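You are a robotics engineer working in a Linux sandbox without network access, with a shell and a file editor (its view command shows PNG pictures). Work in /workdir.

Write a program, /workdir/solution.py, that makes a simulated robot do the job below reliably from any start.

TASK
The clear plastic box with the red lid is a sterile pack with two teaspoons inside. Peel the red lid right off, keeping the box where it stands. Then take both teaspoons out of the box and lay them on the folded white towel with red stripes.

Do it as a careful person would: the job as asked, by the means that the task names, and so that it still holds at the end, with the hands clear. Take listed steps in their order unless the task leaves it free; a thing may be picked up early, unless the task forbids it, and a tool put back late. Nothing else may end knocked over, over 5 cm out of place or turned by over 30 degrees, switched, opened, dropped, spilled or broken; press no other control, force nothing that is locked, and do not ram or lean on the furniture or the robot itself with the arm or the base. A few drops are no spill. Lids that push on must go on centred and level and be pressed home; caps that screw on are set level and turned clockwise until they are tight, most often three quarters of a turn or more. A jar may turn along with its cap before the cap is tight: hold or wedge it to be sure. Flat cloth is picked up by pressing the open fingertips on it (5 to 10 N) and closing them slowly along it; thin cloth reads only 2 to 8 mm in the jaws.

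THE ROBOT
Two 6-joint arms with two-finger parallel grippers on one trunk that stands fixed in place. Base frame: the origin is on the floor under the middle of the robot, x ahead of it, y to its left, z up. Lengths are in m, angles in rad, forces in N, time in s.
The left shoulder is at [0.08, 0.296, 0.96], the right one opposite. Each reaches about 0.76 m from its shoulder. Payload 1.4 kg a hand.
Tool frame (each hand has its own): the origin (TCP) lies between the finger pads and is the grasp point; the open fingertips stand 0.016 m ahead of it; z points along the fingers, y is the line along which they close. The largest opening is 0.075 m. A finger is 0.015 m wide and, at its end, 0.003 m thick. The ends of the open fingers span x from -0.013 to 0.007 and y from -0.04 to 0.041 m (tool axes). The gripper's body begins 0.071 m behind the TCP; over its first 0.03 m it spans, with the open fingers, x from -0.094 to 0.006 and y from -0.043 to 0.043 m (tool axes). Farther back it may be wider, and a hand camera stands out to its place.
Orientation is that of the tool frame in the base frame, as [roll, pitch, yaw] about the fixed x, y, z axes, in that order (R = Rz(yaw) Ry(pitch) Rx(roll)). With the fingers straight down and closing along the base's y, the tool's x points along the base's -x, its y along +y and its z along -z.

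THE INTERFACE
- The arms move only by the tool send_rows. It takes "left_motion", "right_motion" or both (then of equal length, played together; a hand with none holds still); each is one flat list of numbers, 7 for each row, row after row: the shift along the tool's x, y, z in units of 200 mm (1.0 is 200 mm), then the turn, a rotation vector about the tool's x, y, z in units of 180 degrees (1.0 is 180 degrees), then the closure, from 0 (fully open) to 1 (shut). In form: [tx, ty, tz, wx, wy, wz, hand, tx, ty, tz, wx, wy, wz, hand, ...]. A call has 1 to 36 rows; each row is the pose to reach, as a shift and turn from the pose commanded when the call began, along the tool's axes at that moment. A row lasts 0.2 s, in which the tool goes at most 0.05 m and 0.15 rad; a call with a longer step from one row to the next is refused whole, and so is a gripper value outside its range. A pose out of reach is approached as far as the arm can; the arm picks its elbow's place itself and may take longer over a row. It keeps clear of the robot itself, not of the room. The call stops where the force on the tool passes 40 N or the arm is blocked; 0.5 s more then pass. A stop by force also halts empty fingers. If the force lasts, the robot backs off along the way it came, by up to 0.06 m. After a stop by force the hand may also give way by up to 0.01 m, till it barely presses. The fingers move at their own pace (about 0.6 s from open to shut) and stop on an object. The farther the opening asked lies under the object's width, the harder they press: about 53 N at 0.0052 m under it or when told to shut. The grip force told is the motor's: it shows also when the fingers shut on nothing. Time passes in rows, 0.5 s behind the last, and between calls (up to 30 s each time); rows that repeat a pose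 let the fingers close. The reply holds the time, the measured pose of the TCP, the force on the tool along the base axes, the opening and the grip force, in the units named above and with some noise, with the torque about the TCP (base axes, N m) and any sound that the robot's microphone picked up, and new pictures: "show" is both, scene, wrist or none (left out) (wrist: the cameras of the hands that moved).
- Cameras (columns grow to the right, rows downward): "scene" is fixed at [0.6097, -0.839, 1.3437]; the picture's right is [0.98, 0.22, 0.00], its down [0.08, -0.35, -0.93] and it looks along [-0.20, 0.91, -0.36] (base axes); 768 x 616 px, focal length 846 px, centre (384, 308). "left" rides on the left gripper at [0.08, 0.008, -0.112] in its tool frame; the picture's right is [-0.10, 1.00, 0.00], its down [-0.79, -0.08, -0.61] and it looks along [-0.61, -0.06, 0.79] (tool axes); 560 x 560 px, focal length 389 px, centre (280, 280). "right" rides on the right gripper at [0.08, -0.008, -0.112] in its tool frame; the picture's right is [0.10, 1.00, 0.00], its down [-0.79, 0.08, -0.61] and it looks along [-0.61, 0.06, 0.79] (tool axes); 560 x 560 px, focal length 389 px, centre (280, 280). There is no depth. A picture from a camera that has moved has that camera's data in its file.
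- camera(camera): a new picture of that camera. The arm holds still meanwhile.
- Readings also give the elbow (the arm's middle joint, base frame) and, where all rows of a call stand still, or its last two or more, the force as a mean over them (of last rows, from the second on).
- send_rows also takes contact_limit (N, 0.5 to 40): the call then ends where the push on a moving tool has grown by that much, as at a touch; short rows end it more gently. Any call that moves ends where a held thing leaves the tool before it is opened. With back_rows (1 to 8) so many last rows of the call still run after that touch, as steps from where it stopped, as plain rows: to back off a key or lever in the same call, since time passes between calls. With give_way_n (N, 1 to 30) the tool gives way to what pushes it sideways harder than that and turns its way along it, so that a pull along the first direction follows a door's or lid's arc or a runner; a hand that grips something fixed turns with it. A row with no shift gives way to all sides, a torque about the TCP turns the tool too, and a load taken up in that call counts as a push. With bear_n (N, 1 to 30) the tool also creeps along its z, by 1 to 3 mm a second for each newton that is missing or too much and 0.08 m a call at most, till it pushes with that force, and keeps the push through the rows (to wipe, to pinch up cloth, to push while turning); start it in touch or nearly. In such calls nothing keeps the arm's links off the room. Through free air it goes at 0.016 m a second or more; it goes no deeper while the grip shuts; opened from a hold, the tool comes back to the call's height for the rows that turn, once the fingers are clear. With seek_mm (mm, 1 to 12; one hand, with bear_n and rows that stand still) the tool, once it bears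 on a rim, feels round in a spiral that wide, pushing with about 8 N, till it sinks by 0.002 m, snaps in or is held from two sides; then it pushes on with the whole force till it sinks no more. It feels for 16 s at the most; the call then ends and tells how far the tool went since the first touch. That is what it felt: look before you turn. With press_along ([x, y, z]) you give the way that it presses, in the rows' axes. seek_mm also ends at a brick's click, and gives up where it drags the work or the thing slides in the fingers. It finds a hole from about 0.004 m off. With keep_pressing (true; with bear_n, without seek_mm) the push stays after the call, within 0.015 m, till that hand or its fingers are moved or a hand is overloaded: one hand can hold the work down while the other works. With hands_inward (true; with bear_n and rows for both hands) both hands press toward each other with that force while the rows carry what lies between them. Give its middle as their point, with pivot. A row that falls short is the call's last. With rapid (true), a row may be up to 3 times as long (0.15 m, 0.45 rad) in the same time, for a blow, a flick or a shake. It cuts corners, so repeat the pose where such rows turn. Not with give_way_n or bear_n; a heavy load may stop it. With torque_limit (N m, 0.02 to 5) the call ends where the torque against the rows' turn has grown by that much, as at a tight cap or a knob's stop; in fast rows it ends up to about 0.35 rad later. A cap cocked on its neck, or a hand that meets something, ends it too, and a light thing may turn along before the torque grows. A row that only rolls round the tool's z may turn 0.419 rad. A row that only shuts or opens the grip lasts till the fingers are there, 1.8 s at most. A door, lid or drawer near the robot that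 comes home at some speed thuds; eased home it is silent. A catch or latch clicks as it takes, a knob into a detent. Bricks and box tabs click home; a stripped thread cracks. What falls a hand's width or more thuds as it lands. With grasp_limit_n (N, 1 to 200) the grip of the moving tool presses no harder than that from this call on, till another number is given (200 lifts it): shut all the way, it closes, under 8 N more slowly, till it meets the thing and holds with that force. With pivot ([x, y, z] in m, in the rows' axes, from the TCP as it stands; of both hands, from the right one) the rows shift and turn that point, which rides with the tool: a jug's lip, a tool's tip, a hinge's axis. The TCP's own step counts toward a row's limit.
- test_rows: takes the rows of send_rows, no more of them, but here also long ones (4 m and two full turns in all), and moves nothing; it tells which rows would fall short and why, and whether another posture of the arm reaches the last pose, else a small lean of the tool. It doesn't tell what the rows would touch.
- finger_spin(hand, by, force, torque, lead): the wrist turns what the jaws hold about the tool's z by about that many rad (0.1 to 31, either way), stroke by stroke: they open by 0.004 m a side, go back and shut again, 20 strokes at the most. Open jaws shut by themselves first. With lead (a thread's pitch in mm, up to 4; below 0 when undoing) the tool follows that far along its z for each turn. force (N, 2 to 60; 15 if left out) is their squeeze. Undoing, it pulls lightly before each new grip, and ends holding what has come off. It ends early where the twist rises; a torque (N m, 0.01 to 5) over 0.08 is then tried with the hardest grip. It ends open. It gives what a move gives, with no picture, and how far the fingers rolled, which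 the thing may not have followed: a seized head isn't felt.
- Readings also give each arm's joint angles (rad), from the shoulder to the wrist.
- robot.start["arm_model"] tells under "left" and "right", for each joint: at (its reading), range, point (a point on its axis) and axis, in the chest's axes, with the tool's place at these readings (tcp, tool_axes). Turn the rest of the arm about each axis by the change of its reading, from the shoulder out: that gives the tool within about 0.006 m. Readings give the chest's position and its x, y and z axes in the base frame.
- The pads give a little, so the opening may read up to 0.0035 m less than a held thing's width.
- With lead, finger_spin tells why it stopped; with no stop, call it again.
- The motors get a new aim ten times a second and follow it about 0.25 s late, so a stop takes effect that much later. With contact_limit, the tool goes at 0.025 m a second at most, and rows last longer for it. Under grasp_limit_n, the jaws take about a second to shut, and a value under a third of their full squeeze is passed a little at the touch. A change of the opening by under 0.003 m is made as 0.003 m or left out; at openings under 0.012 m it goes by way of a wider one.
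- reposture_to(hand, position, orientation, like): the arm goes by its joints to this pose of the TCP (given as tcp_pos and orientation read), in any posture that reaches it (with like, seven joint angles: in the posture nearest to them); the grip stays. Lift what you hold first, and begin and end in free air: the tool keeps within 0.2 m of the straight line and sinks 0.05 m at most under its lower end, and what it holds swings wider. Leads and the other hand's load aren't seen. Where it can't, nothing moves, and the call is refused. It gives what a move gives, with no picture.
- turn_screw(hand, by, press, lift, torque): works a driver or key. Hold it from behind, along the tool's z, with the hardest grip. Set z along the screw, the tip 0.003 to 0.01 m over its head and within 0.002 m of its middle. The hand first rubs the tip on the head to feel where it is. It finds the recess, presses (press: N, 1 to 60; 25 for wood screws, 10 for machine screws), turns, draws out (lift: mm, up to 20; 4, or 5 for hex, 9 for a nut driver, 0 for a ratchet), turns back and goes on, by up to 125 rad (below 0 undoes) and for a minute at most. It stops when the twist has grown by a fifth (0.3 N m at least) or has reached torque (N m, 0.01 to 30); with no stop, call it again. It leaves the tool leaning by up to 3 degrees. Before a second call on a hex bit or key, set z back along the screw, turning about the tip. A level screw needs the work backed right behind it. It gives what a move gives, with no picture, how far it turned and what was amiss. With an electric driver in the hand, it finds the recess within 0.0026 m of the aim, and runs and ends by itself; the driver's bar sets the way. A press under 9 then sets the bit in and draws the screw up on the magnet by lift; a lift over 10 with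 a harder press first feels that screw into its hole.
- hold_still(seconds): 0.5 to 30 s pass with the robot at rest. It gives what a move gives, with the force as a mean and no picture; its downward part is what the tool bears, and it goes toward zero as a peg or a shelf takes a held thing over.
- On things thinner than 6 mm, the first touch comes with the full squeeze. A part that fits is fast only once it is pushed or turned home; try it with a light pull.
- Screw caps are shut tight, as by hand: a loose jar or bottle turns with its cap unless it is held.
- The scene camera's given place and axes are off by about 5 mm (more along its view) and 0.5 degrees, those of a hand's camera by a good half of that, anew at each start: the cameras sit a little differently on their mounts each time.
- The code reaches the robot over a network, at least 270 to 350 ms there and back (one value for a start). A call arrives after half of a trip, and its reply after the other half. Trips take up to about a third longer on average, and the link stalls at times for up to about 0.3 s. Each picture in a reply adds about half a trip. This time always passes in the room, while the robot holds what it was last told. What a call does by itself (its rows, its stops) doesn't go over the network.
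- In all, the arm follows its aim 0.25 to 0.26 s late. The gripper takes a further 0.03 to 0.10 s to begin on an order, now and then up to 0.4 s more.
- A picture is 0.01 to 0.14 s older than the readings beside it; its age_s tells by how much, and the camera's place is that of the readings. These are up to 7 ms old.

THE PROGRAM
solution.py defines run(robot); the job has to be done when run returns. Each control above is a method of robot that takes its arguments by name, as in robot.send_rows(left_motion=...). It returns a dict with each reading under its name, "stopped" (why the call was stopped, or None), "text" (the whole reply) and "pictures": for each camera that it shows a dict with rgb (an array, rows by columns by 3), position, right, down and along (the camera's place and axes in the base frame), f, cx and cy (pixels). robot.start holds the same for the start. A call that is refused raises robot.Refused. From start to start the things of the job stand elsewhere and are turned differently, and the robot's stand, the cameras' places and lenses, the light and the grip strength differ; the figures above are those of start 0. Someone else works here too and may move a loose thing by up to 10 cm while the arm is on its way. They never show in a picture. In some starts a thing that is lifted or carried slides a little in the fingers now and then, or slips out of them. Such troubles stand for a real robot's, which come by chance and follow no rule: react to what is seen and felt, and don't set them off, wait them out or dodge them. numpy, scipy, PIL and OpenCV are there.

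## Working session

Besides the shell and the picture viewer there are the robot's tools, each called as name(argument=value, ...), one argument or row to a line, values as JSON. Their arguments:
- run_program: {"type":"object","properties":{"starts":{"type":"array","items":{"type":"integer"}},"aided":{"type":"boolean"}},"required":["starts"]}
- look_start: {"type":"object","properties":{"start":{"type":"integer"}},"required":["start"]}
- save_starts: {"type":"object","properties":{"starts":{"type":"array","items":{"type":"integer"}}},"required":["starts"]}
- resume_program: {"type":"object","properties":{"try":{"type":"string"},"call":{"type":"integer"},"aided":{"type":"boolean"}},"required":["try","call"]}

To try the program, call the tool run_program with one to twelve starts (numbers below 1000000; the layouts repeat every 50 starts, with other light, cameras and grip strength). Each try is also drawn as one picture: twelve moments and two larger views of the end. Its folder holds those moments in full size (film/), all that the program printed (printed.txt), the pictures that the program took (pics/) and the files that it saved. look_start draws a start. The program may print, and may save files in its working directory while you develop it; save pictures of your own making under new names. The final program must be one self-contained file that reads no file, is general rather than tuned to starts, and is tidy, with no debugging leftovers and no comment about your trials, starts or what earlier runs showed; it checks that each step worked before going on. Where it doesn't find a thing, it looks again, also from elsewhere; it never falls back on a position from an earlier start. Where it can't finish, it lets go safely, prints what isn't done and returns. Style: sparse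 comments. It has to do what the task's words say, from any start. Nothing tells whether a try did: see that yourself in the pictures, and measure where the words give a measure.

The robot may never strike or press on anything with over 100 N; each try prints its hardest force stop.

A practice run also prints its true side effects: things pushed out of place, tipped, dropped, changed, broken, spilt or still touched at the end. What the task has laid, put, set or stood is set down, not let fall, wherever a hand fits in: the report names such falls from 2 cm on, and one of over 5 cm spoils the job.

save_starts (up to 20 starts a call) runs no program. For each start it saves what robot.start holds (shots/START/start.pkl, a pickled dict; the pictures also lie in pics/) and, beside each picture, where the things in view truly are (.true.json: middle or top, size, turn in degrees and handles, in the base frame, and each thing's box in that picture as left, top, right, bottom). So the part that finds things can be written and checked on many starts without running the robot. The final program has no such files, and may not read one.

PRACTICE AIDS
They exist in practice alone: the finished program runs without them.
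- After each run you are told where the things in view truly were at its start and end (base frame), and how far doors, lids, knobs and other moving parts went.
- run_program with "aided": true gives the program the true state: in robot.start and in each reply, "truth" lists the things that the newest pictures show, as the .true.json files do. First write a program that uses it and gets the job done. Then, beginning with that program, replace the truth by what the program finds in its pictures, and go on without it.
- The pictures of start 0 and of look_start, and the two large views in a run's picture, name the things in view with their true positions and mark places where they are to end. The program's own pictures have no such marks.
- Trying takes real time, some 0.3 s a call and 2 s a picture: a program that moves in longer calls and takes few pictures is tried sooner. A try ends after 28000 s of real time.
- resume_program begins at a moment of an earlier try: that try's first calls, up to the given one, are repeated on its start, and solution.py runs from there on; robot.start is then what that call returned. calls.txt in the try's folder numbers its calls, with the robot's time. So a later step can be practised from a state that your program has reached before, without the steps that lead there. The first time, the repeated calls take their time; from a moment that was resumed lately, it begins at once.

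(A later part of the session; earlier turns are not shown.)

View /tmp/a.png

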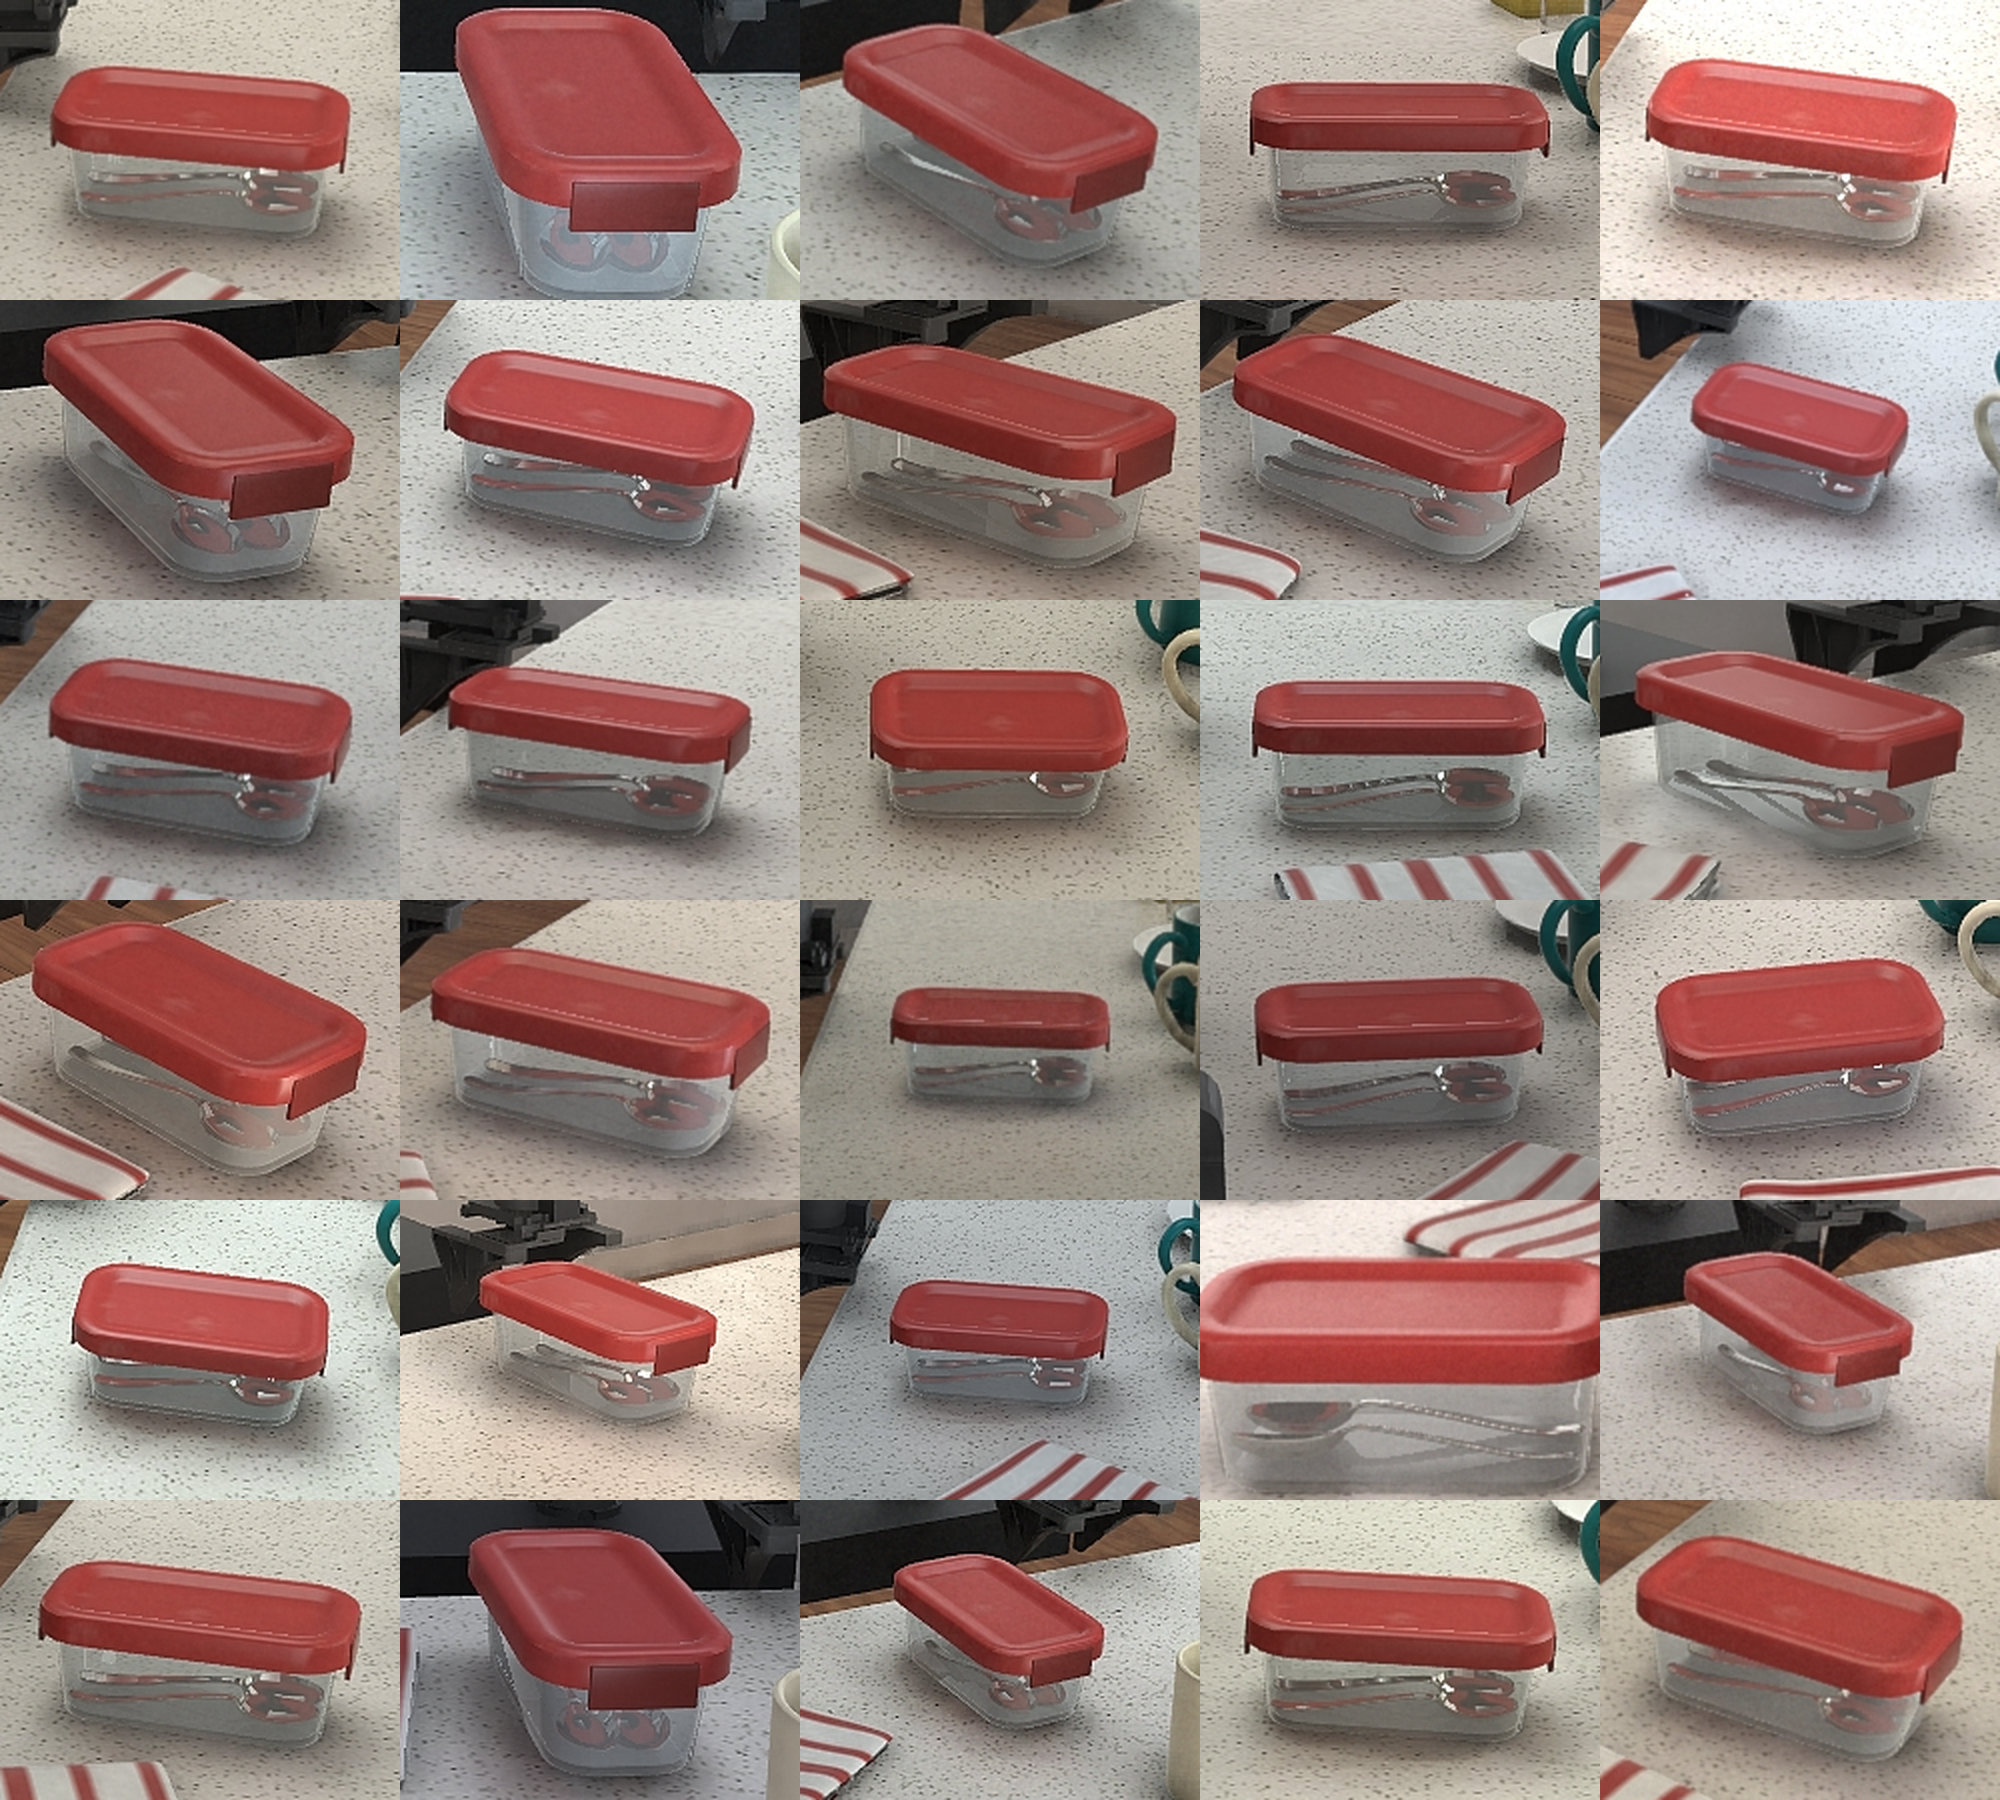

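```bash
cd /workdir; python3 - <<'E'
import pickle
from PIL import Image
W=Image.new('RGB',(1800,1200))
for i,(s,b) in enumerate([(1,(60,230,260,430)),(1,(568,230,768,430)),(4,(280,150,480,350)),(3,(60,380,300,616)),(2,(550,130,750,330)),(23,(0,0,768,616))]):
    d=pickle.load(open(f'shots/{s}/start.pkl','rb'))
    im=Image.fromarray(d['pictures']['scene']['rgb']).crop(b).resize((600,600),Image.LANCZOS).point(lambda v:int(255*(v/255)**0.6))
    W.paste(im,(600*(i%3),600*(i//3)))
W.save('/tmp/a.png')
E
```

```text
(no output)
```

View /tmp/a.png

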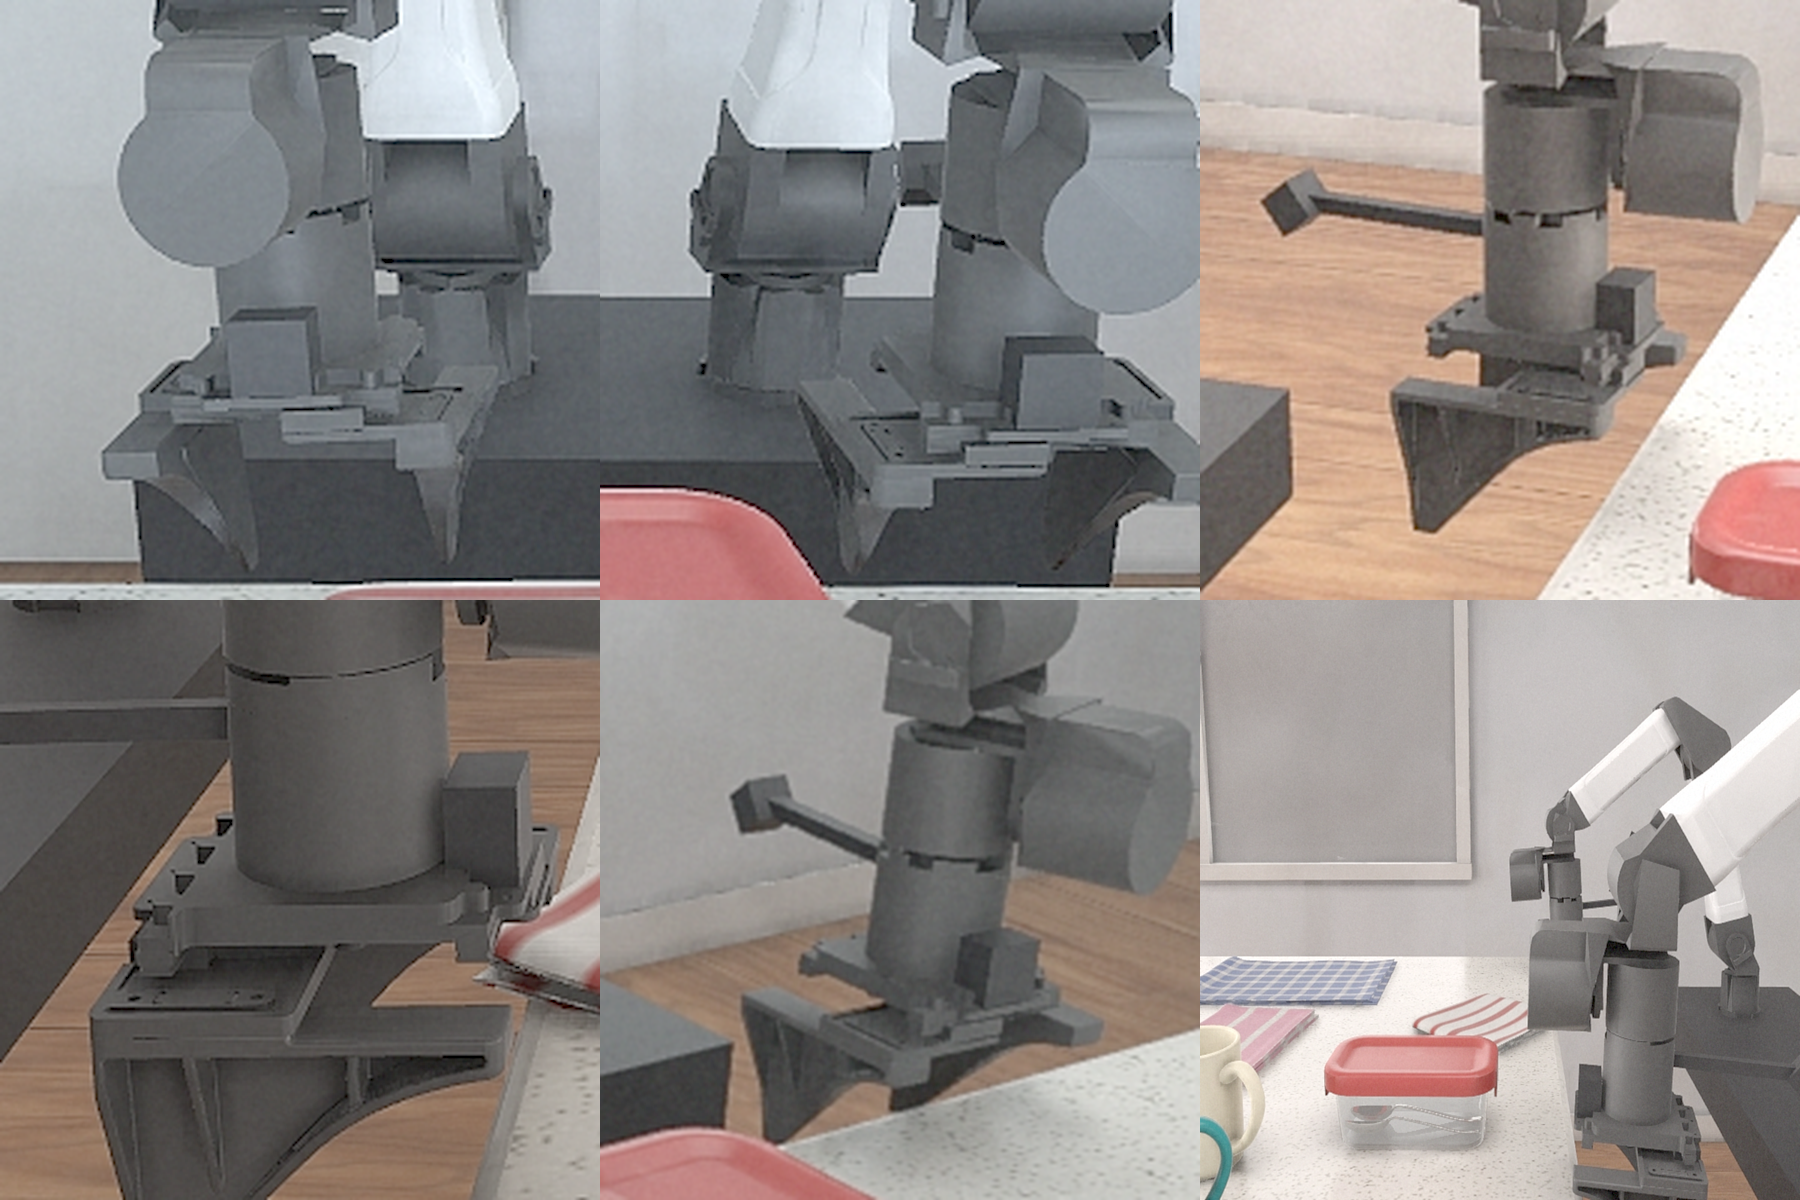

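```bash
mkdir -p /workdir/dev; cd /workdir/dev; cat > lib0.py <<'E'
import numpy as np, json
from scipy.spatial.transform import Rotation as Rot
np.set_printoptions(precision=4, suppress=True, linewidth=160)

def pose(p, R):
    T = np.eye(4); T[:3, :3] = R; T[:3, 3] = p
    return T
def unit(v):
    v = np.asarray(v, float); return v / np.linalg.norm(v)
def frame(z, x):
    z = unit(z); x = np.asarray(x, float); x = unit(x - z * (x @ z))
    return np.column_stack([x, np.cross(z, x), z])
def rot(axis, deg):
    return Rot.from_rotvec(unit(axis) * np.radians(deg)).as_matrix()
DOWN = frame([0, 0, -1], [-1, 0, 0])

class Bot:
    def __init__(s, robot):
        s.r = robot; s.last = robot.start
        s.grip = {h: 1 - s.last[h + '_width'] / 0.075 for h in ('left', 'right')}
        for h in s.grip: s.grip[h] = float(np.clip(s.grip[h], 0, 1))
    def T(s, h):
        return pose(s.last[h + '_tcp_pos'], Rot.from_euler('xyz', s.last[h + '_orientation']).as_matrix())
    def say(s, tag, h):
        r = s.last
        print(f"[{r['time']:.1f}] {tag} {h} p={np.array(r[h+'_tcp_pos'])} o={np.array(r[h+'_orientation'])} F={r[h+'_wrist_force']} M={r[h+'_moment']} w={r[h+'_width']} g={r[h+'_grasp_force']} q={r[h+'_joint angles']} stop={r['stopped']}")
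        extra = [l for l in r['text'].split('\n') if not l.startswith(('left_', 'right_', 'time', 'chest'))]
        if extra: print('    ', extra)
        if 'truth' in r and r['truth']:
            tr = r['truth']; tr = tr['things'] if isinstance(tr, dict) and 'things' in tr else tr
            for t in tr:
                if isinstance(t, dict) and t.get('name') in ('lid', 'food box', 'teaspoon') and t['centre'][2] > 0.8:
                    print('       ', t['name'], t['centre'], t.get('yaw'), t.get('tilt'), t.get('foot_top_z'))
    def rows(s, h, Ts, grip=None, step=0.04, turn=0.12):
        T0 = s.T(h); g = s.grip[h] if grip is None else grip
        out = []; prev = T0
        for T in Ts:
            dp = T[:3, 3] - prev[:3, 3]; w = Rot.from_matrix(prev[:3, :3].T @ T[:3, :3]).as_rotvec()
            n = max(1, int(np.ceil(max(np.linalg.norm(dp) / step, np.linalg.norm(w) / turn))))
            for k in range(1, n + 1):
                Tk = pose(prev[:3, 3] + dp * k / n, prev[:3, :3] @ Rot.from_rotvec(w * k / n).as_matrix())
                D = np.linalg.inv(T0) @ Tk
                out.append(list(D[:3, 3] / 0.2) + list(Rot.from_matrix(D[:3, :3]).as_rotvec() / np.pi) + [g])
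            prev = T
        s.grip[h] = g
        return out
    def go(s, h, *Ts, grip=None, step=0.04, turn=0.12, hold=0, tag='go', **kw):
        rows = s.rows(h, Ts, grip, step, turn)
        rows += [rows[-1]] * hold
        s.last = s.r.send_rows(**{h + '_motion': [float(v) for r in rows for v in r]}, **kw)
        s.say(tag, h)
        return s.last
    def shift(s, h, d, **kw):
        T = s.T(h); T[:3, 3] += d
        return s.go(h, T, **kw)
    def jaw(s, h, width, **kw):
        return s.go(h, s.T(h), grip=float(np.clip(1 - width / 0.075, 0, 1)), hold=3, tag='jaw', **kw)
E
cat > kin.py <<'E'
import pickle, numpy as np
from lib0 import *
from scipy.optimize import least_squares
st = pickle.load(open('/workdir/shots/0/start.pkl','rb'))
AM = st['arm_model']; CH=np.array([0,0,0.96])
IDX=[0,1,3,4,5,6]
def fk(h,q,pts=False):
    m=AM[h]; T=np.eye(4); P=[]
    for i,qi in zip(IDX,q):
        a=unit(m['axis'][i]); p=np.array(m['point'][i])+CH
        P.append((T@np.r_[p,1])[:3])
        R=Rot.from_rotvec(a*(qi-m['at'][i])).as_matrix()
        T=T@pose(p-R@p,R)
    E=T@pose(np.array(m['tcp'])+CH,np.array(m['tool_axes']).T)
    return (E,np.array(P)) if pts else E
def ik(h,T,q0=None,tries=8):
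    m=AM[h]; lo,hi=np.array(m['range'])[IDX].T
    def f(q):
        E=fk(h,q); return np.r_[E[:3,3]-T[:3,3],0.2*Rot.from_matrix(E[:3,:3]@T[:3,:3].T).as_rotvec()]
    best=None; rng=np.random.default_rng(0)
    for k in range(tries):
        q=np.array(m['at'])[IDX] if q0 is None else np.array(q0)
        if k: q=rng.uniform(lo,hi)
        r=least_squares(f,np.clip(q,lo+1e-3,hi-1e-3),bounds=(lo,hi),max_nfev=60)
        if best is None or r.cost<best.cost-1e-9: best=r
        if best.cost<1e-8: break
    return best.x,np.sqrt(2*best.cost)
if __name__=='__main__':
    print(fk('left',np.array(AM['left']['at'])[IDX]))
    for bx,by in [(0.5,0.08),(0.5,0.18),(0.55,0.08),(0.55,0.18)]:
        print('box',bx,by)
        for h in ('left','right'):
            for name,p,z,x in [('near end, horiz, cam left',(bx-0.075,by,0.96),(1,0,0),(0,1,0)),
                           ('near end, horiz, cam right',(bx-0.075,by,0.96),(1,0,0),(0,-1,0)),
                           ('near end,20 dn, cam left',(bx-0.075,by,0.96),(1,0,-.36),(0,1,0)),
                           ('near end,20 dn, cam right',(bx-0.075,by,0.96),(1,0,-.36),(0,-1,0)),
                           ('side',(bx,by+(0.04 if h=='left' else -0.04),0.96),(0,-1 if h=='left' else 1,-0.36),(-1,0,0)),
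                           ('side2',(bx,by+(0.04 if h=='left' else -0.04),0.96),(0,-1 if h=='left' else 1,-0.36),(1,0,0)),
                           ('down far',(bx+0.07,by,0.98),(0,0,-1),(-1,0,0)),
                           ('down spoon',(bx-0.02,by,0.92),(0,0,-1),(-1,0,0)),
                           ('down above',(bx-0.02,by,1.1),(0,0,-1),(-1,0,0)),
                           ]:
                q,e=ik(h,pose(p,frame(z,x)),tries=4)
                print('  ',h,name,q,round(e,4))
E
python3 kin.py
```

```text
[[-0.9999  0.0034 -0.0157  0.295 ]
 [ 0.0033  1.      0.007   0.2466]
 [ 0.0157  0.007  -0.9999  0.8895]
 [ 0.      0.      0.      1.    ]]
box 0.5 0.08
   left near end, horiz, cam left [ 0.9258  0.5196  2.4312 -1.3801  2.4965 -1.5707] 0.0
   left near end, horiz, cam right [ 0.7249  0.4016  2.7062 -1.5359  2.2956  1.5716] 0.0002
   left near end,20 dn, cam left [ 0.9024  0.2309  2.2854 -0.4193  2.4014 -1.1656] 0.0
   left near end,20 dn, cam right [ 0.701   0.0205  2.564  -0.5737  2.2228  1.8492] 0.0
   left side [0.0487 0.8895 1.0668 1.0507 0.3488 0.1429] 0.0
   left side2 [ 0.1009  0.4256  2.1588 -0.4707  0.2876 -2.0595] 0.0527
   left down far [0.3744 1.0918 0.2402 1.5141 1.5632 0.3974] 0.0786
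   left down spoon [0.4418 1.0456 0.5027 1.5359 1.5687 0.4456] 0.0144
   left down above [0.4354 0.6662 0.5955 1.5359 1.5523 0.4602] 0.0857
   right near end, horiz, cam left [ 1.0367  0.6436  2.16   -1.233   2.6074  1.5708] 0.0
   right near end, horiz, cam right [ 1.1326  0.8324  1.7606 -1.0222  2.7033 -1.5707] 0.0
   right near end,20 dn, cam left [ 1.0139  0.4159  2.0048 -0.2597  2.4949  2.0595] 0.0012
   right near end,20 dn, cam right [ 1.1137  0.6747  1.5573  0.023   2.576  -0.9677] 0.0
   right side [0.3627 0.8663 1.1929 0.3043 0.4956 0.8421] 0.0
   right side2 [ 0.4473  0.5418  1.8336 -0.2173  0.5646 -2.0595] 0.0139
   right down far [0.5959 1.1361 0.2401 1.298  1.56   0.6509] 0.1219
   right down spoon [0.6826 1.202  0.2402 1.4567 1.5633 0.7132] 0.0641
   right down above [0.6752 0.9013 0.2455 1.5359 1.5421 0.7412] 0.1225
box 0.5 0.18
   left near end, horiz, cam left [ 0.6906  0.3778  2.7367 -1.5359  2.262  -1.5651] 0.0014
   left near end, horiz, cam right [ 0.366   0.2296  2.9134 -1.5359  1.9374  1.5798] 0.0078
   left near end,20 dn, cam left [ 0.6666 -0.0067  2.5948 -0.5879  2.1917 -1.3103] 0.0
   left near end,20 dn, cam right [ 0.3495 -0.1778  2.7677 -0.6534  1.8987  1.6936] 0.0
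   left side [-0.1544  1.0131  0.8409  1.5359  0.3696 -0.2856] 0.0126
   left side2 [-0.2418  0.8072  1.5788  1.5359  0.2492  2.0595] 0.0747
   left down far [0.2114 1.0337 0.3333 1.5359 1.5667 0.2212] 0.0621
   left down spoon [0.253  0.9217 0.7267 1.493  1.5707 0.253 ] 0.0
   left down above [0.2489 0.5671 0.7368 1.5359 1.5605 0.2601] 0.0746
   right near end, horiz, cam left [ 1.1432  0.8621  1.6986 -0.99    2.7139  1.5707] 0.0
   right near end, horiz, cam right [ 1.2084  1.1384  1.1269 -0.6945  2.7791 -1.5707] 0.0
   right near end,20 dn, cam left [ 1.1145  0.6988  1.565  -0.1054  2.5711  2.0595] 0.0128
   right near end,20 dn, cam right [ 1.1921  1.1295  0.7006  0.5127  2.6345 -0.8656] 0.0
   right side [0.5301 1.0591 0.8713 0.2591 0.6236 1.0468] 0.0
   right side2 [ 0.6217  0.7194  1.5139 -0.1088  0.6999 -2.0125] 0.0
   right down far [0.709  1.1786 0.2402 1.1207 1.5635 0.7896] 0.1571
   right down spoon [0.7981 1.2344 0.2402 1.2666 1.5632 0.8552] 0.1046
   right down above [0.7914 0.9601 0.2403 1.3427 1.5413 0.8882] 0.1569
box 0.55 0.08
   left near end, horiz, cam left [ 0.8154  0.5845  2.2876 -1.3014  2.3861 -1.5707] 0.0
   left near end, horiz, cam right [ 0.6158  0.4716  2.5423 -1.4432  2.1865  1.5708] 0.0
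   left near end,20 dn, cam left [ 0.796   0.3389  2.1531 -0.446   2.3081 -1.2377] 0.0
   left near end,20 dn, cam right [ 0.5977  0.1635  2.4129 -0.595   2.1287  1.7974] 0.0
   left side [0.0441 1.318  0.2403 1.4272 0.3481 0.1618] 0.0027
   left side2 [ 0.0856  0.5746  1.9195 -0.3842  0.2704 -2.0595] 0.0538
   left down far [0.3456 1.1151 0.2403 1.3821 1.5635 0.3749] 0.1057
   left down spoon [0.4025 1.1608 0.2931 1.5359 1.5669 0.4139] 0.0399
   left down above [0.3971 0.7908 0.4077 1.5359 1.5525 0.4292] 0.1043
   right near end, horiz, cam left [ 0.9336  0.7065  2.0257 -1.1615  2.5043  1.5708] 0.0
   right near end, horiz, cam right [ 1.0403  0.8977  1.6245 -0.9514  2.6111 -1.5707] 0.0
   right near end,20 dn, cam left [ 0.9149  0.5073  1.8771 -0.2804  2.4123  1.9854] 0.0
   right near end,20 dn, cam right [ 1.0233  0.7575  1.4329 -0.0146  2.5036 -1.0637] 0.0
   right side [0.3313 1.1683 0.6116 0.6269 0.474  0.793 ] 0.0
   right side2 [ 0.4049  0.6916  1.5919 -0.1279  0.531  -2.0595] 0.0186
   right down far [0.5568 1.1616 0.2402 1.1775 1.563  0.6188] 0.1461
   right down spoon [0.6327 1.2175 0.2402 1.3477 1.5635 0.6727] 0.0879
   right down above [0.6263 0.9326 0.2402 1.4259 1.5442 0.7002] 0.1431
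box 0.55 0.18
   left near end, horiz, cam left [ 0.5832  0.4587  2.5707 -1.4588  2.154  -1.5708] 0.0
   left near end, horiz, cam right [ 0.2966  0.3845  2.7275 -1.5359  1.8673  1.5719] 0.0012
   left near end,20 dn, cam left [ 0.5655  0.1423  2.4409 -0.6095  2.0991 -1.359 ] 0.0
   left near end,20 dn, cam right [ 0.2859  0.02    2.5958 -0.6862  1.8393  1.6701] 0.0
   left side [-0.1418  1.2115  0.4546  1.5359  0.3501 -0.1045] 0.0252
   left side2 [-0.1411  0.6285  1.9554 -0.5388  0.0554 -2.0595] 0.0758
   left down far [0.194  1.0999 0.2402 1.459  1.5666 0.2083] 0.0903
   left down spoon [0.2286 1.0817 0.4368 1.5359 1.5692 0.2319] 0.0222
   left down above [0.2252 0.704  0.5364 1.5359 1.5605 0.2402] 0.0917
   right near end, horiz, cam left [ 1.0524  0.9285  1.5605 -0.9182  2.6231  1.5708] 0.0
   right near end, horiz, cam right [ 1.1277  1.2348  0.9286 -0.5927  2.6984 -1.5707] 0.0
   right near end,20 dn, cam left [ 1.0329  0.7931  1.3789 -0.0111  2.5095  2.0595] 0.0034
   right near end,20 dn, cam right [ 1.1124  1.3708  0.2402  0.6387  2.574  -0.9727] 0.0006
   right side [0.4901 1.3914 0.2402 0.5194 0.613  1.0675] 0.0121
   right side2 [ 0.5666  0.8859  1.2045  0.0707  0.6537 -2.0595] 0.0001
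   right down far [0.6675 1.2044 0.2402 1.0106 1.5688 0.7538] 0.18
   right down spoon [0.7473 1.2523 0.2402 1.1656 1.5658 0.8126] 0.1261
   right down above [0.7413 0.9883 0.2402 1.2392 1.5458 0.8446] 0.1759
```

```bash
cd /workdir; cat > mk.sh <<'E'
#!/bin/bash
# usage: mk.sh body.py [libs...]
cd /workdir/dev; b=$1; shift
cat lib0.py "$@" $b > /workdir/solution.py
E
chmod +x mk.sh; cat > dev/e1.py <<'E'

def run(robot):
    b = Bot(robot)
    print(robot.start.keys()); print(robot.start['truth'])
    b.shift('left', [0, 0, 0.12])
    b.shift('right', [0, 0, 0.12])
    bx, by = 0.5, 0.08
    b.go('left', pose([0.36, 0.16, 1.08], frame([0.6, -0.2, -1], [-1, 0.2, 0])), show='both')
    b.go('left', pose([0.36, by, 1.0], frame([1, 0, -0.3], [0, 1, 0])), show='both')
    b.go('left', pose([0.37, by, 0.945], frame([1, 0, 0], [0, 1, 0])), show='both')
    b.go('left', pose([0.385, by, 0.945], frame([1, 0, 0], [0, 1, 0])), show='both')
    b.go('right', pose([0.45, -0.15, 1.03], frame([0.2, 1, -0.6], [-1, 0, 0])), show='both')
    b.go('right', pose([0.49, -0.03, 0.99], frame([0.2, 1, -0.4], [-1, 0, 0])), show='both')
    print(b.last['text'])
E
./mk.sh e1.py
```

```text
(no output)
```

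run_program(
  starts=[0],
  aided=true,
)

```text
start 0: the program ran to its end; ended at 18 s after 8 calls; force stops 0; side effects: none; picture: runs/003_start0/film.png
truly, at the start (base frame, m): food box middle [0.5, 0.08, 0.93], turned 0.0 degrees; teaspoon middle [0.5, 0.092, 0.912], turned 1.0 degrees; folded tea towel middle [0.527, -0.12, 0.908], turned 149.0 degrees; teaspoon middle [0.5, 0.068, 0.911], turned 1.0 degrees; lid middle [0.5, 0.08, 0.959], turned 0.0 degrees; cutlery drawer middle [0.573, 0.356, 0.726], slid to 0.0 (shut 0.0, open 0.42); mug middle [0.67, 0.265, 0.947], turned -150.0 degrees; mug middle [0.68, 0.14, 0.947], turned 160.0 degrees; crockery cupboard door middle [0.377, -0.232, 0.475], turned to 0.0 degrees (shut 0.0, open 100.0)
truly, at the end (base frame, m): food box middle [0.5, 0.08, 0.93], turned 0.0 degrees; teaspoon middle [0.5, 0.092, 0.912], turned 1.0 degrees; folded tea towel middle [0.527, -0.12, 0.908], turned 149.0 degrees; teaspoon middle [0.5, 0.068, 0.911], turned 1.0 degrees; lid middle [0.5, 0.08, 0.959], turned 0.0 degrees; mug middle [0.68, 0.14, 0.947], turned 160.0 degrees; dish cloth middle [0.785, -0.085, 0.906], its own corners [[0.692, -0.228, 0.903], [0.698, -0.228, 0.909], [0.73, 0.072, 0.909], [0.727, 0.071, 0.903]], 52% lying open; mug middle [0.67, 0.265, 0.947], turned -150.0 degrees
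truly, parts that move: cutlery drawer slides from 0 (shut) to 420 (open) mm: 0 at the start, 0 to 0 on the way, 0 at the end; crockery cupboard door turns from 0 (shut) to 100 (open) degrees: 0 at the start, 0 to 0 on the way, 0 at the end
nts allow a turn about the tool's z of: [0.0, -2.443]"]
        food box [0.5, 0.08, 0.93] 0.0 0 [0.9, 0.961]
        teaspoon [0.5, 0.092, 0.912] 1.0 23 [0.899, 0.924]
        teaspoon [0.5, 0.068, 0.911] 1.0 9 [0.902, 0.921]
        lid [0.5, 0.08, 0.959] 0.0 0 [0.951, 0.968]
[12.4] go left p=[0.3752 0.0765 0.9447] o=[ 1.592 -0.042  1.569] F=[-5.1, -2.3, 5.4] M=[0.76, 0.87, -0.12] w=0.0742 g=0.2 q=[1.063, 0.524, 0.0, 2.536, -1.447, 2.63, -1.576] stop=None
     ["left joints allow a turn about the tool's z of: [0.0, -2.094]"]
        food box [0.5, 0.08, 0.93] 0.0 0 [0.9, 0.961]
        teaspoon [0.5, 0.092, 0.912] 1.0 23 [0.899, 0.924]
        teaspoon [0.5, 0.068, 0.911] 1.0 9 [0.902, 0.921]
        lid [0.5, 0.08, 0.959] 0.0 0 [0.951, 0.968]
[15.4] go right p=[ 0.4534 -0.1538  1.0402] o=[2.114 0.115 2.991] F=[2.0, -0.8, 2.3] M=[-0.13, 0.03, -0.03] w=0.0751 g=0.0 q=[0.002, 0.419, 0.0, 1.396, 0.972, 0.578, 0.279] stop=None
     ["right joints allow a turn about the tool's z of: [1.745, -2.443]"]
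        food box [0.5, 0.08, 0.93] 0.0 0 [0.9, 0.961]
        teaspoon [0.5, 0.092, 0.912] 1.0 23 [0.899, 0.924]
        teaspoon [0.5, 0.068, 0.911] 1.0 9 [0.902, 0.921]
        lid [0.5, 0.08, 0.959] 0.0 0 [0.951, 0.968]
[17.4] go right p=[ 0.4875 -0.0275  0.9912] o=[1.938 0.061 2.983] F=[-5.3, -1.4, 0.8] M=[0.0, 0.03, 0.06] w=0.0751 g=0.1 q=[0.25, 0.571, 0.0, 1.559, 0.182, 0.559, 0.846] stop=None
     ["right joints allow a turn about the tool's z of: [1.222, -2.967]"]
        food box [0.5, 0.08, 0.93] 0.0 0 [0.9, 0.961]
        teaspoon [0.5, 0.092, 0.912] 1.0 23 [0.899, 0.924]
        teaspoon [0.5, 0.068, 0.911] 1.0 9 [0.902, 0.921]
        lid [0.5, 0.08, 0.959] 0.0 0 [0.951, 0.968]
time: 17.4
left_tcp_pos: [0.3761, 0.077, 0.9447]
left_orientation: [1.59, -0.04, 1.569]
left_wrist_force: [-10.7, -4.6, 11.6]
left_moment: [0.91, 1.34, 0.07]
left_width: 0.0742
left_grasp_force: 0.0
left_joint angles: [1.059, 0.524, 0.0, 2.534, -1.449, 2.63, -1.576]
left_elbow: [0.134, 0.1669, 1.1889]
right_tcp_pos: [0.4875, -0.0275, 0.9912]
right_orientation: [1.938, 0.061, 2.983]
right_wrist_force: [-5.3, -1.4, 0.8]
right_moment: [0.0, 0.03, 0.06]
right_width: 0.0751
right_grasp_force: 0.1
right_joint angles: [0.25, 0.571, 0.0, 1.559, 0.182, 0.559, 0.846]
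right_elbow: [0.2181, -0.26, 1.1819]
right joints allow a turn about the tool's z of: [1.222, -2.967]
chest position: [-0.0003, -0.0002, 0.9598]
chest axes: [[1.0, 0.0, 0.0004], [0.0, 1.0, 0.0001], [-0.0004, -0.0001, 1.0]]
```

```bash
cd /workdir/runs/003_start0; ls -R . | head -60; cat calls.txt; cut -c1-260 printed.txt | grep -v '^        '
```

```text
.:
calls.txt
film
film.png
pics
printed.txt
solution.py

./film:
00_0s.png
01_5s.png
02_5s.png
03_9s.png
04_11s.png
05_11s.png
06_12s.png
07_12s.png
08_15s.png
09_17s.png
10_17s.png
11_18s.png

./pics:
000_left.json
000_left.png
000_right.json
000_right.png
000_scene.json
000_scene.png
003_left.json
003_left.png
003_scene.json
003_scene.png
004_left.json
004_left.png
004_scene.json
004_scene.png
005_left.json
005_left.png
005_scene.json
005_scene.png
006_left.json
006_left.png
006_scene.json
006_scene.png
007_right.json
007_right.png
007_scene.json
007_scene.png
008_right.json
008_right.png
008_scene.json
008_scene.png
1 1.3 s send_rows
2 2.8 s send_rows
3 4.8 s send_rows
4 9.1 s send_rows
5 10.9 s send_rows
6 12.4 s send_rows
7 15.4 s send_rows
8 17.4 s send_rows
dict_keys(['stopped', 'text', 'time', 'left_tcp_pos', 'left_orientation', 'left_wrist_force', 'left_moment', 'left_width', 'left_grasp_force', 'left_joint angles', 'left_elbow', 'right_tcp_pos', 'right_orientation', 'right_wrist_force', 'right_moment', 'right_
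[{'name': 'food box', 'centre': [0.5, 0.08, 0.93], 'size': [0.162, 0.09, 0.061], 'yaw': 0.0, 'tilt': 0, 'foot_top_z': [0.9, 0.961]}, {'name': 'teaspoon', 'centre': [0.5, 0.092, 0.912], 'size': [0.14, 0.029, 0.014], 'yaw': 1.0, 'tilt': 23, 'foot_top_z': [0.899,
[1.3] go left p=[0.2942 0.2473 1.0041] o=[ 3.133 -0.027  3.138] F=[-0.4, 1.8, -2.9] M=[-0.01, -0.07, -0.05] w=0.0751 g=0.1 q=[0.19, 0.07, 0.0, 1.663, 1.436, 1.574, 0.187] stop=None
     ["left joints allow a turn about the tool's z of: [2.443, -1.92]"]
[2.8] go right p=[ 0.2905 -0.3768  1.0008] o=[-3.137 -0.009 -3.133] F=[-0.9, 1.1, -2.4] M=[-0.03, -0.07, 0.04] w=0.0751 g=0.0 q=[-0.267, 0.058, 0.0, 1.686, 1.405, 1.578, -0.276] stop=None
     ["right joints allow a turn about the tool's z of: [2.443, -1.745]"]
[4.8] go left p=[0.3589 0.1613 1.0809] o=[-3.054  0.545  2.99 ] F=[3.4, -1.6, 2.1] M=[0.04, 0.1, 0.04] w=0.0751 g=0.1 q=[0.433, -0.063, 0.0, 1.531, 1.127, 1.63, 0.241] stop=None
     ["left joints allow a turn about the tool's z of: [2.443, -1.92]"]
[9.1] go left p=[0.3634 0.0763 1.0095] o=[1.84  0.019 1.571] F=[0.0, -0.9, 3.5] M=[0.06, 0.08, -0.06] w=0.0751 g=0.1 q=[1.079, 0.016, 0.0, 2.347, -0.267, 2.581, -1.096] stop=None
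     ["left joints allow a turn about the tool's z of: [0.873, -3.142]"]
[10.9] go left p=[0.3693 0.076  0.9428] o=[ 1.599 -0.059  1.553] F=[-2.7, -2.4, 11.5] M=[0.8, 0.72, 0.13] w=0.0745 g=0.1 q=[1.079, 0.518, 0.0, 2.557, -1.447, 2.632, -1.581] stop=None
     ["left joints allow a turn about the tool's z of: [0.0, -2.443]"]
[12.4] go left p=[0.3752 0.0765 0.9447] o=[ 1.592 -0.042  1.569] F=[-5.1, -2.3, 5.4] M=[0.76, 0.87, -0.12] w=0.0742 g=0.2 q=[1.063, 0.524, 0.0, 2.536, -1.447, 2.63, -1.576] stop=None
     ["left joints allow a turn about the tool's z of: [0.0, -2.094]"]
[15.4] go right p=[ 0.4534 -0.1538  1.0402] o=[2.114 0.115 2.991] F=[2.0, -0.8, 2.3] M=[-0.13, 0.03, -0.03] w=0.0751 g=0.0 q=[0.002, 0.419, 0.0, 1.396, 0.972, 0.578, 0.279] stop=None
     ["right joints allow a turn about the tool's z of: [1.745, -2.443]"]
[17.4] go right p=[ 0.4875 -0.0275  0.9912] o=[1.938 0.061 2.983] F=[-5.3, -1.4, 0.8] M=[0.0, 0.03, 0.06] w=0.0751 g=0.1 q=[0.25, 0.571, 0.0, 1.559, 0.182, 0.559, 0.846] stop=None
     ["right joints allow a turn about the tool's z of: [1.222, -2.967]"]
time: 17.4
left_tcp_pos: [0.3761, 0.077, 0.9447]
left_orientation: [1.59, -0.04, 1.569]
left_wrist_force: [-10.7, -4.6, 11.6]
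left_moment: [0.91, 1.34, 0.07]
left_width: 0.0742
left_grasp_force: 0.0
left_joint angles: [1.059, 0.524, 0.0, 2.534, -1.449, 2.63, -1.576]
left_elbow: [0.134, 0.1669, 1.1889]
right_tcp_pos: [0.4875, -0.0275, 0.9912]
right_orientation: [1.938, 0.061, 2.983]
right_wrist_force: [-5.3, -1.4, 0.8]
right_moment: [0.0, 0.03, 0.06]
right_width: 0.0751
right_grasp_force: 0.1
right_joint angles: [0.25, 0.571, 0.0, 1.559, 0.182, 0.559, 0.846]
right_elbow: [0.2181, -0.26, 1.1819]
right joints allow a turn about the tool's z of: [1.222, -2.967]
chest position: [-0.0003, -0.0002, 0.9598]
chest axes: [[1.0, 0.0, 0.0004], [0.0, 1.0, 0.0001], [-0.0004, -0.0001, 1.0]]
```

View /workdir/runs/003_start0/film.png

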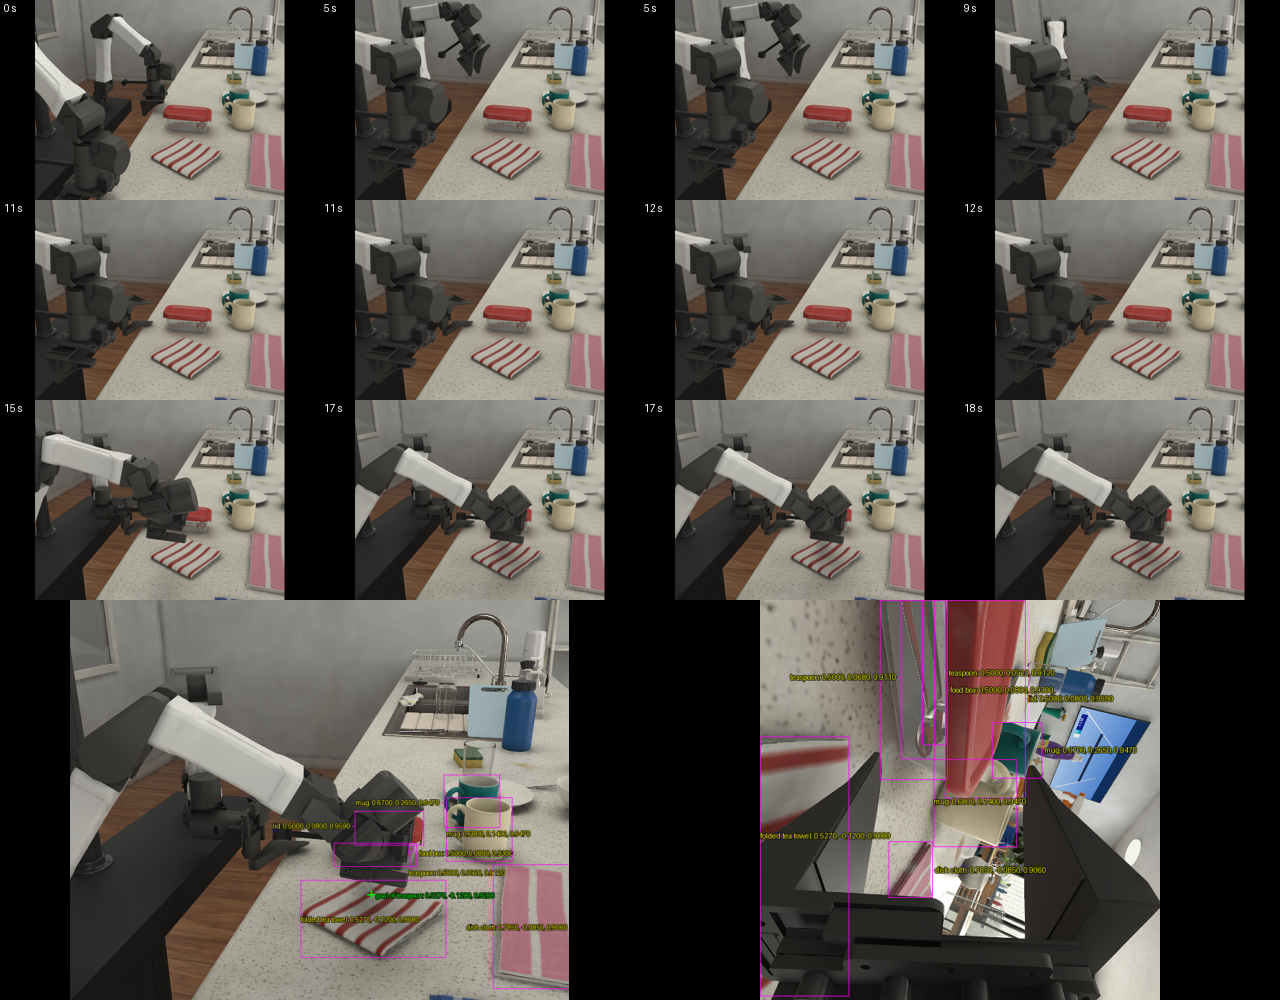

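```bash
cd /workdir; cat > mont.py <<'E'
import sys,glob
from PIL import Image, ImageDraw
# mont.py out cols size files...
out,cols,size=sys.argv[1],int(sys.argv[2]),int(sys.argv[3]); fs=sys.argv[4:]
rows=(len(fs)+cols-1)//cols
W=Image.new('RGB',(cols*size,rows*size))
for i,f in enumerate(fs):
    im=Image.open(f).convert('RGB'); k=size/max(im.size); im=im.resize((int(im.size[0]*k),int(im.size[1]*k)),Image.LANCZOS)
    ImageDraw.Draw(im).text((4,4),'/'.join(f.split('/')[-3::2]),fill=(255,255,0))
    W.paste(im,(size*(i%cols),size*(i//cols)))
W.save(out)
E
cd runs/003_start0/pics; python3 /workdir/mont.py /tmp/a.png 3 660 003_left.png 004_left.png 006_left.png 007_right.png 008_right.png 006_scene.png
```

```text
(no output)
```

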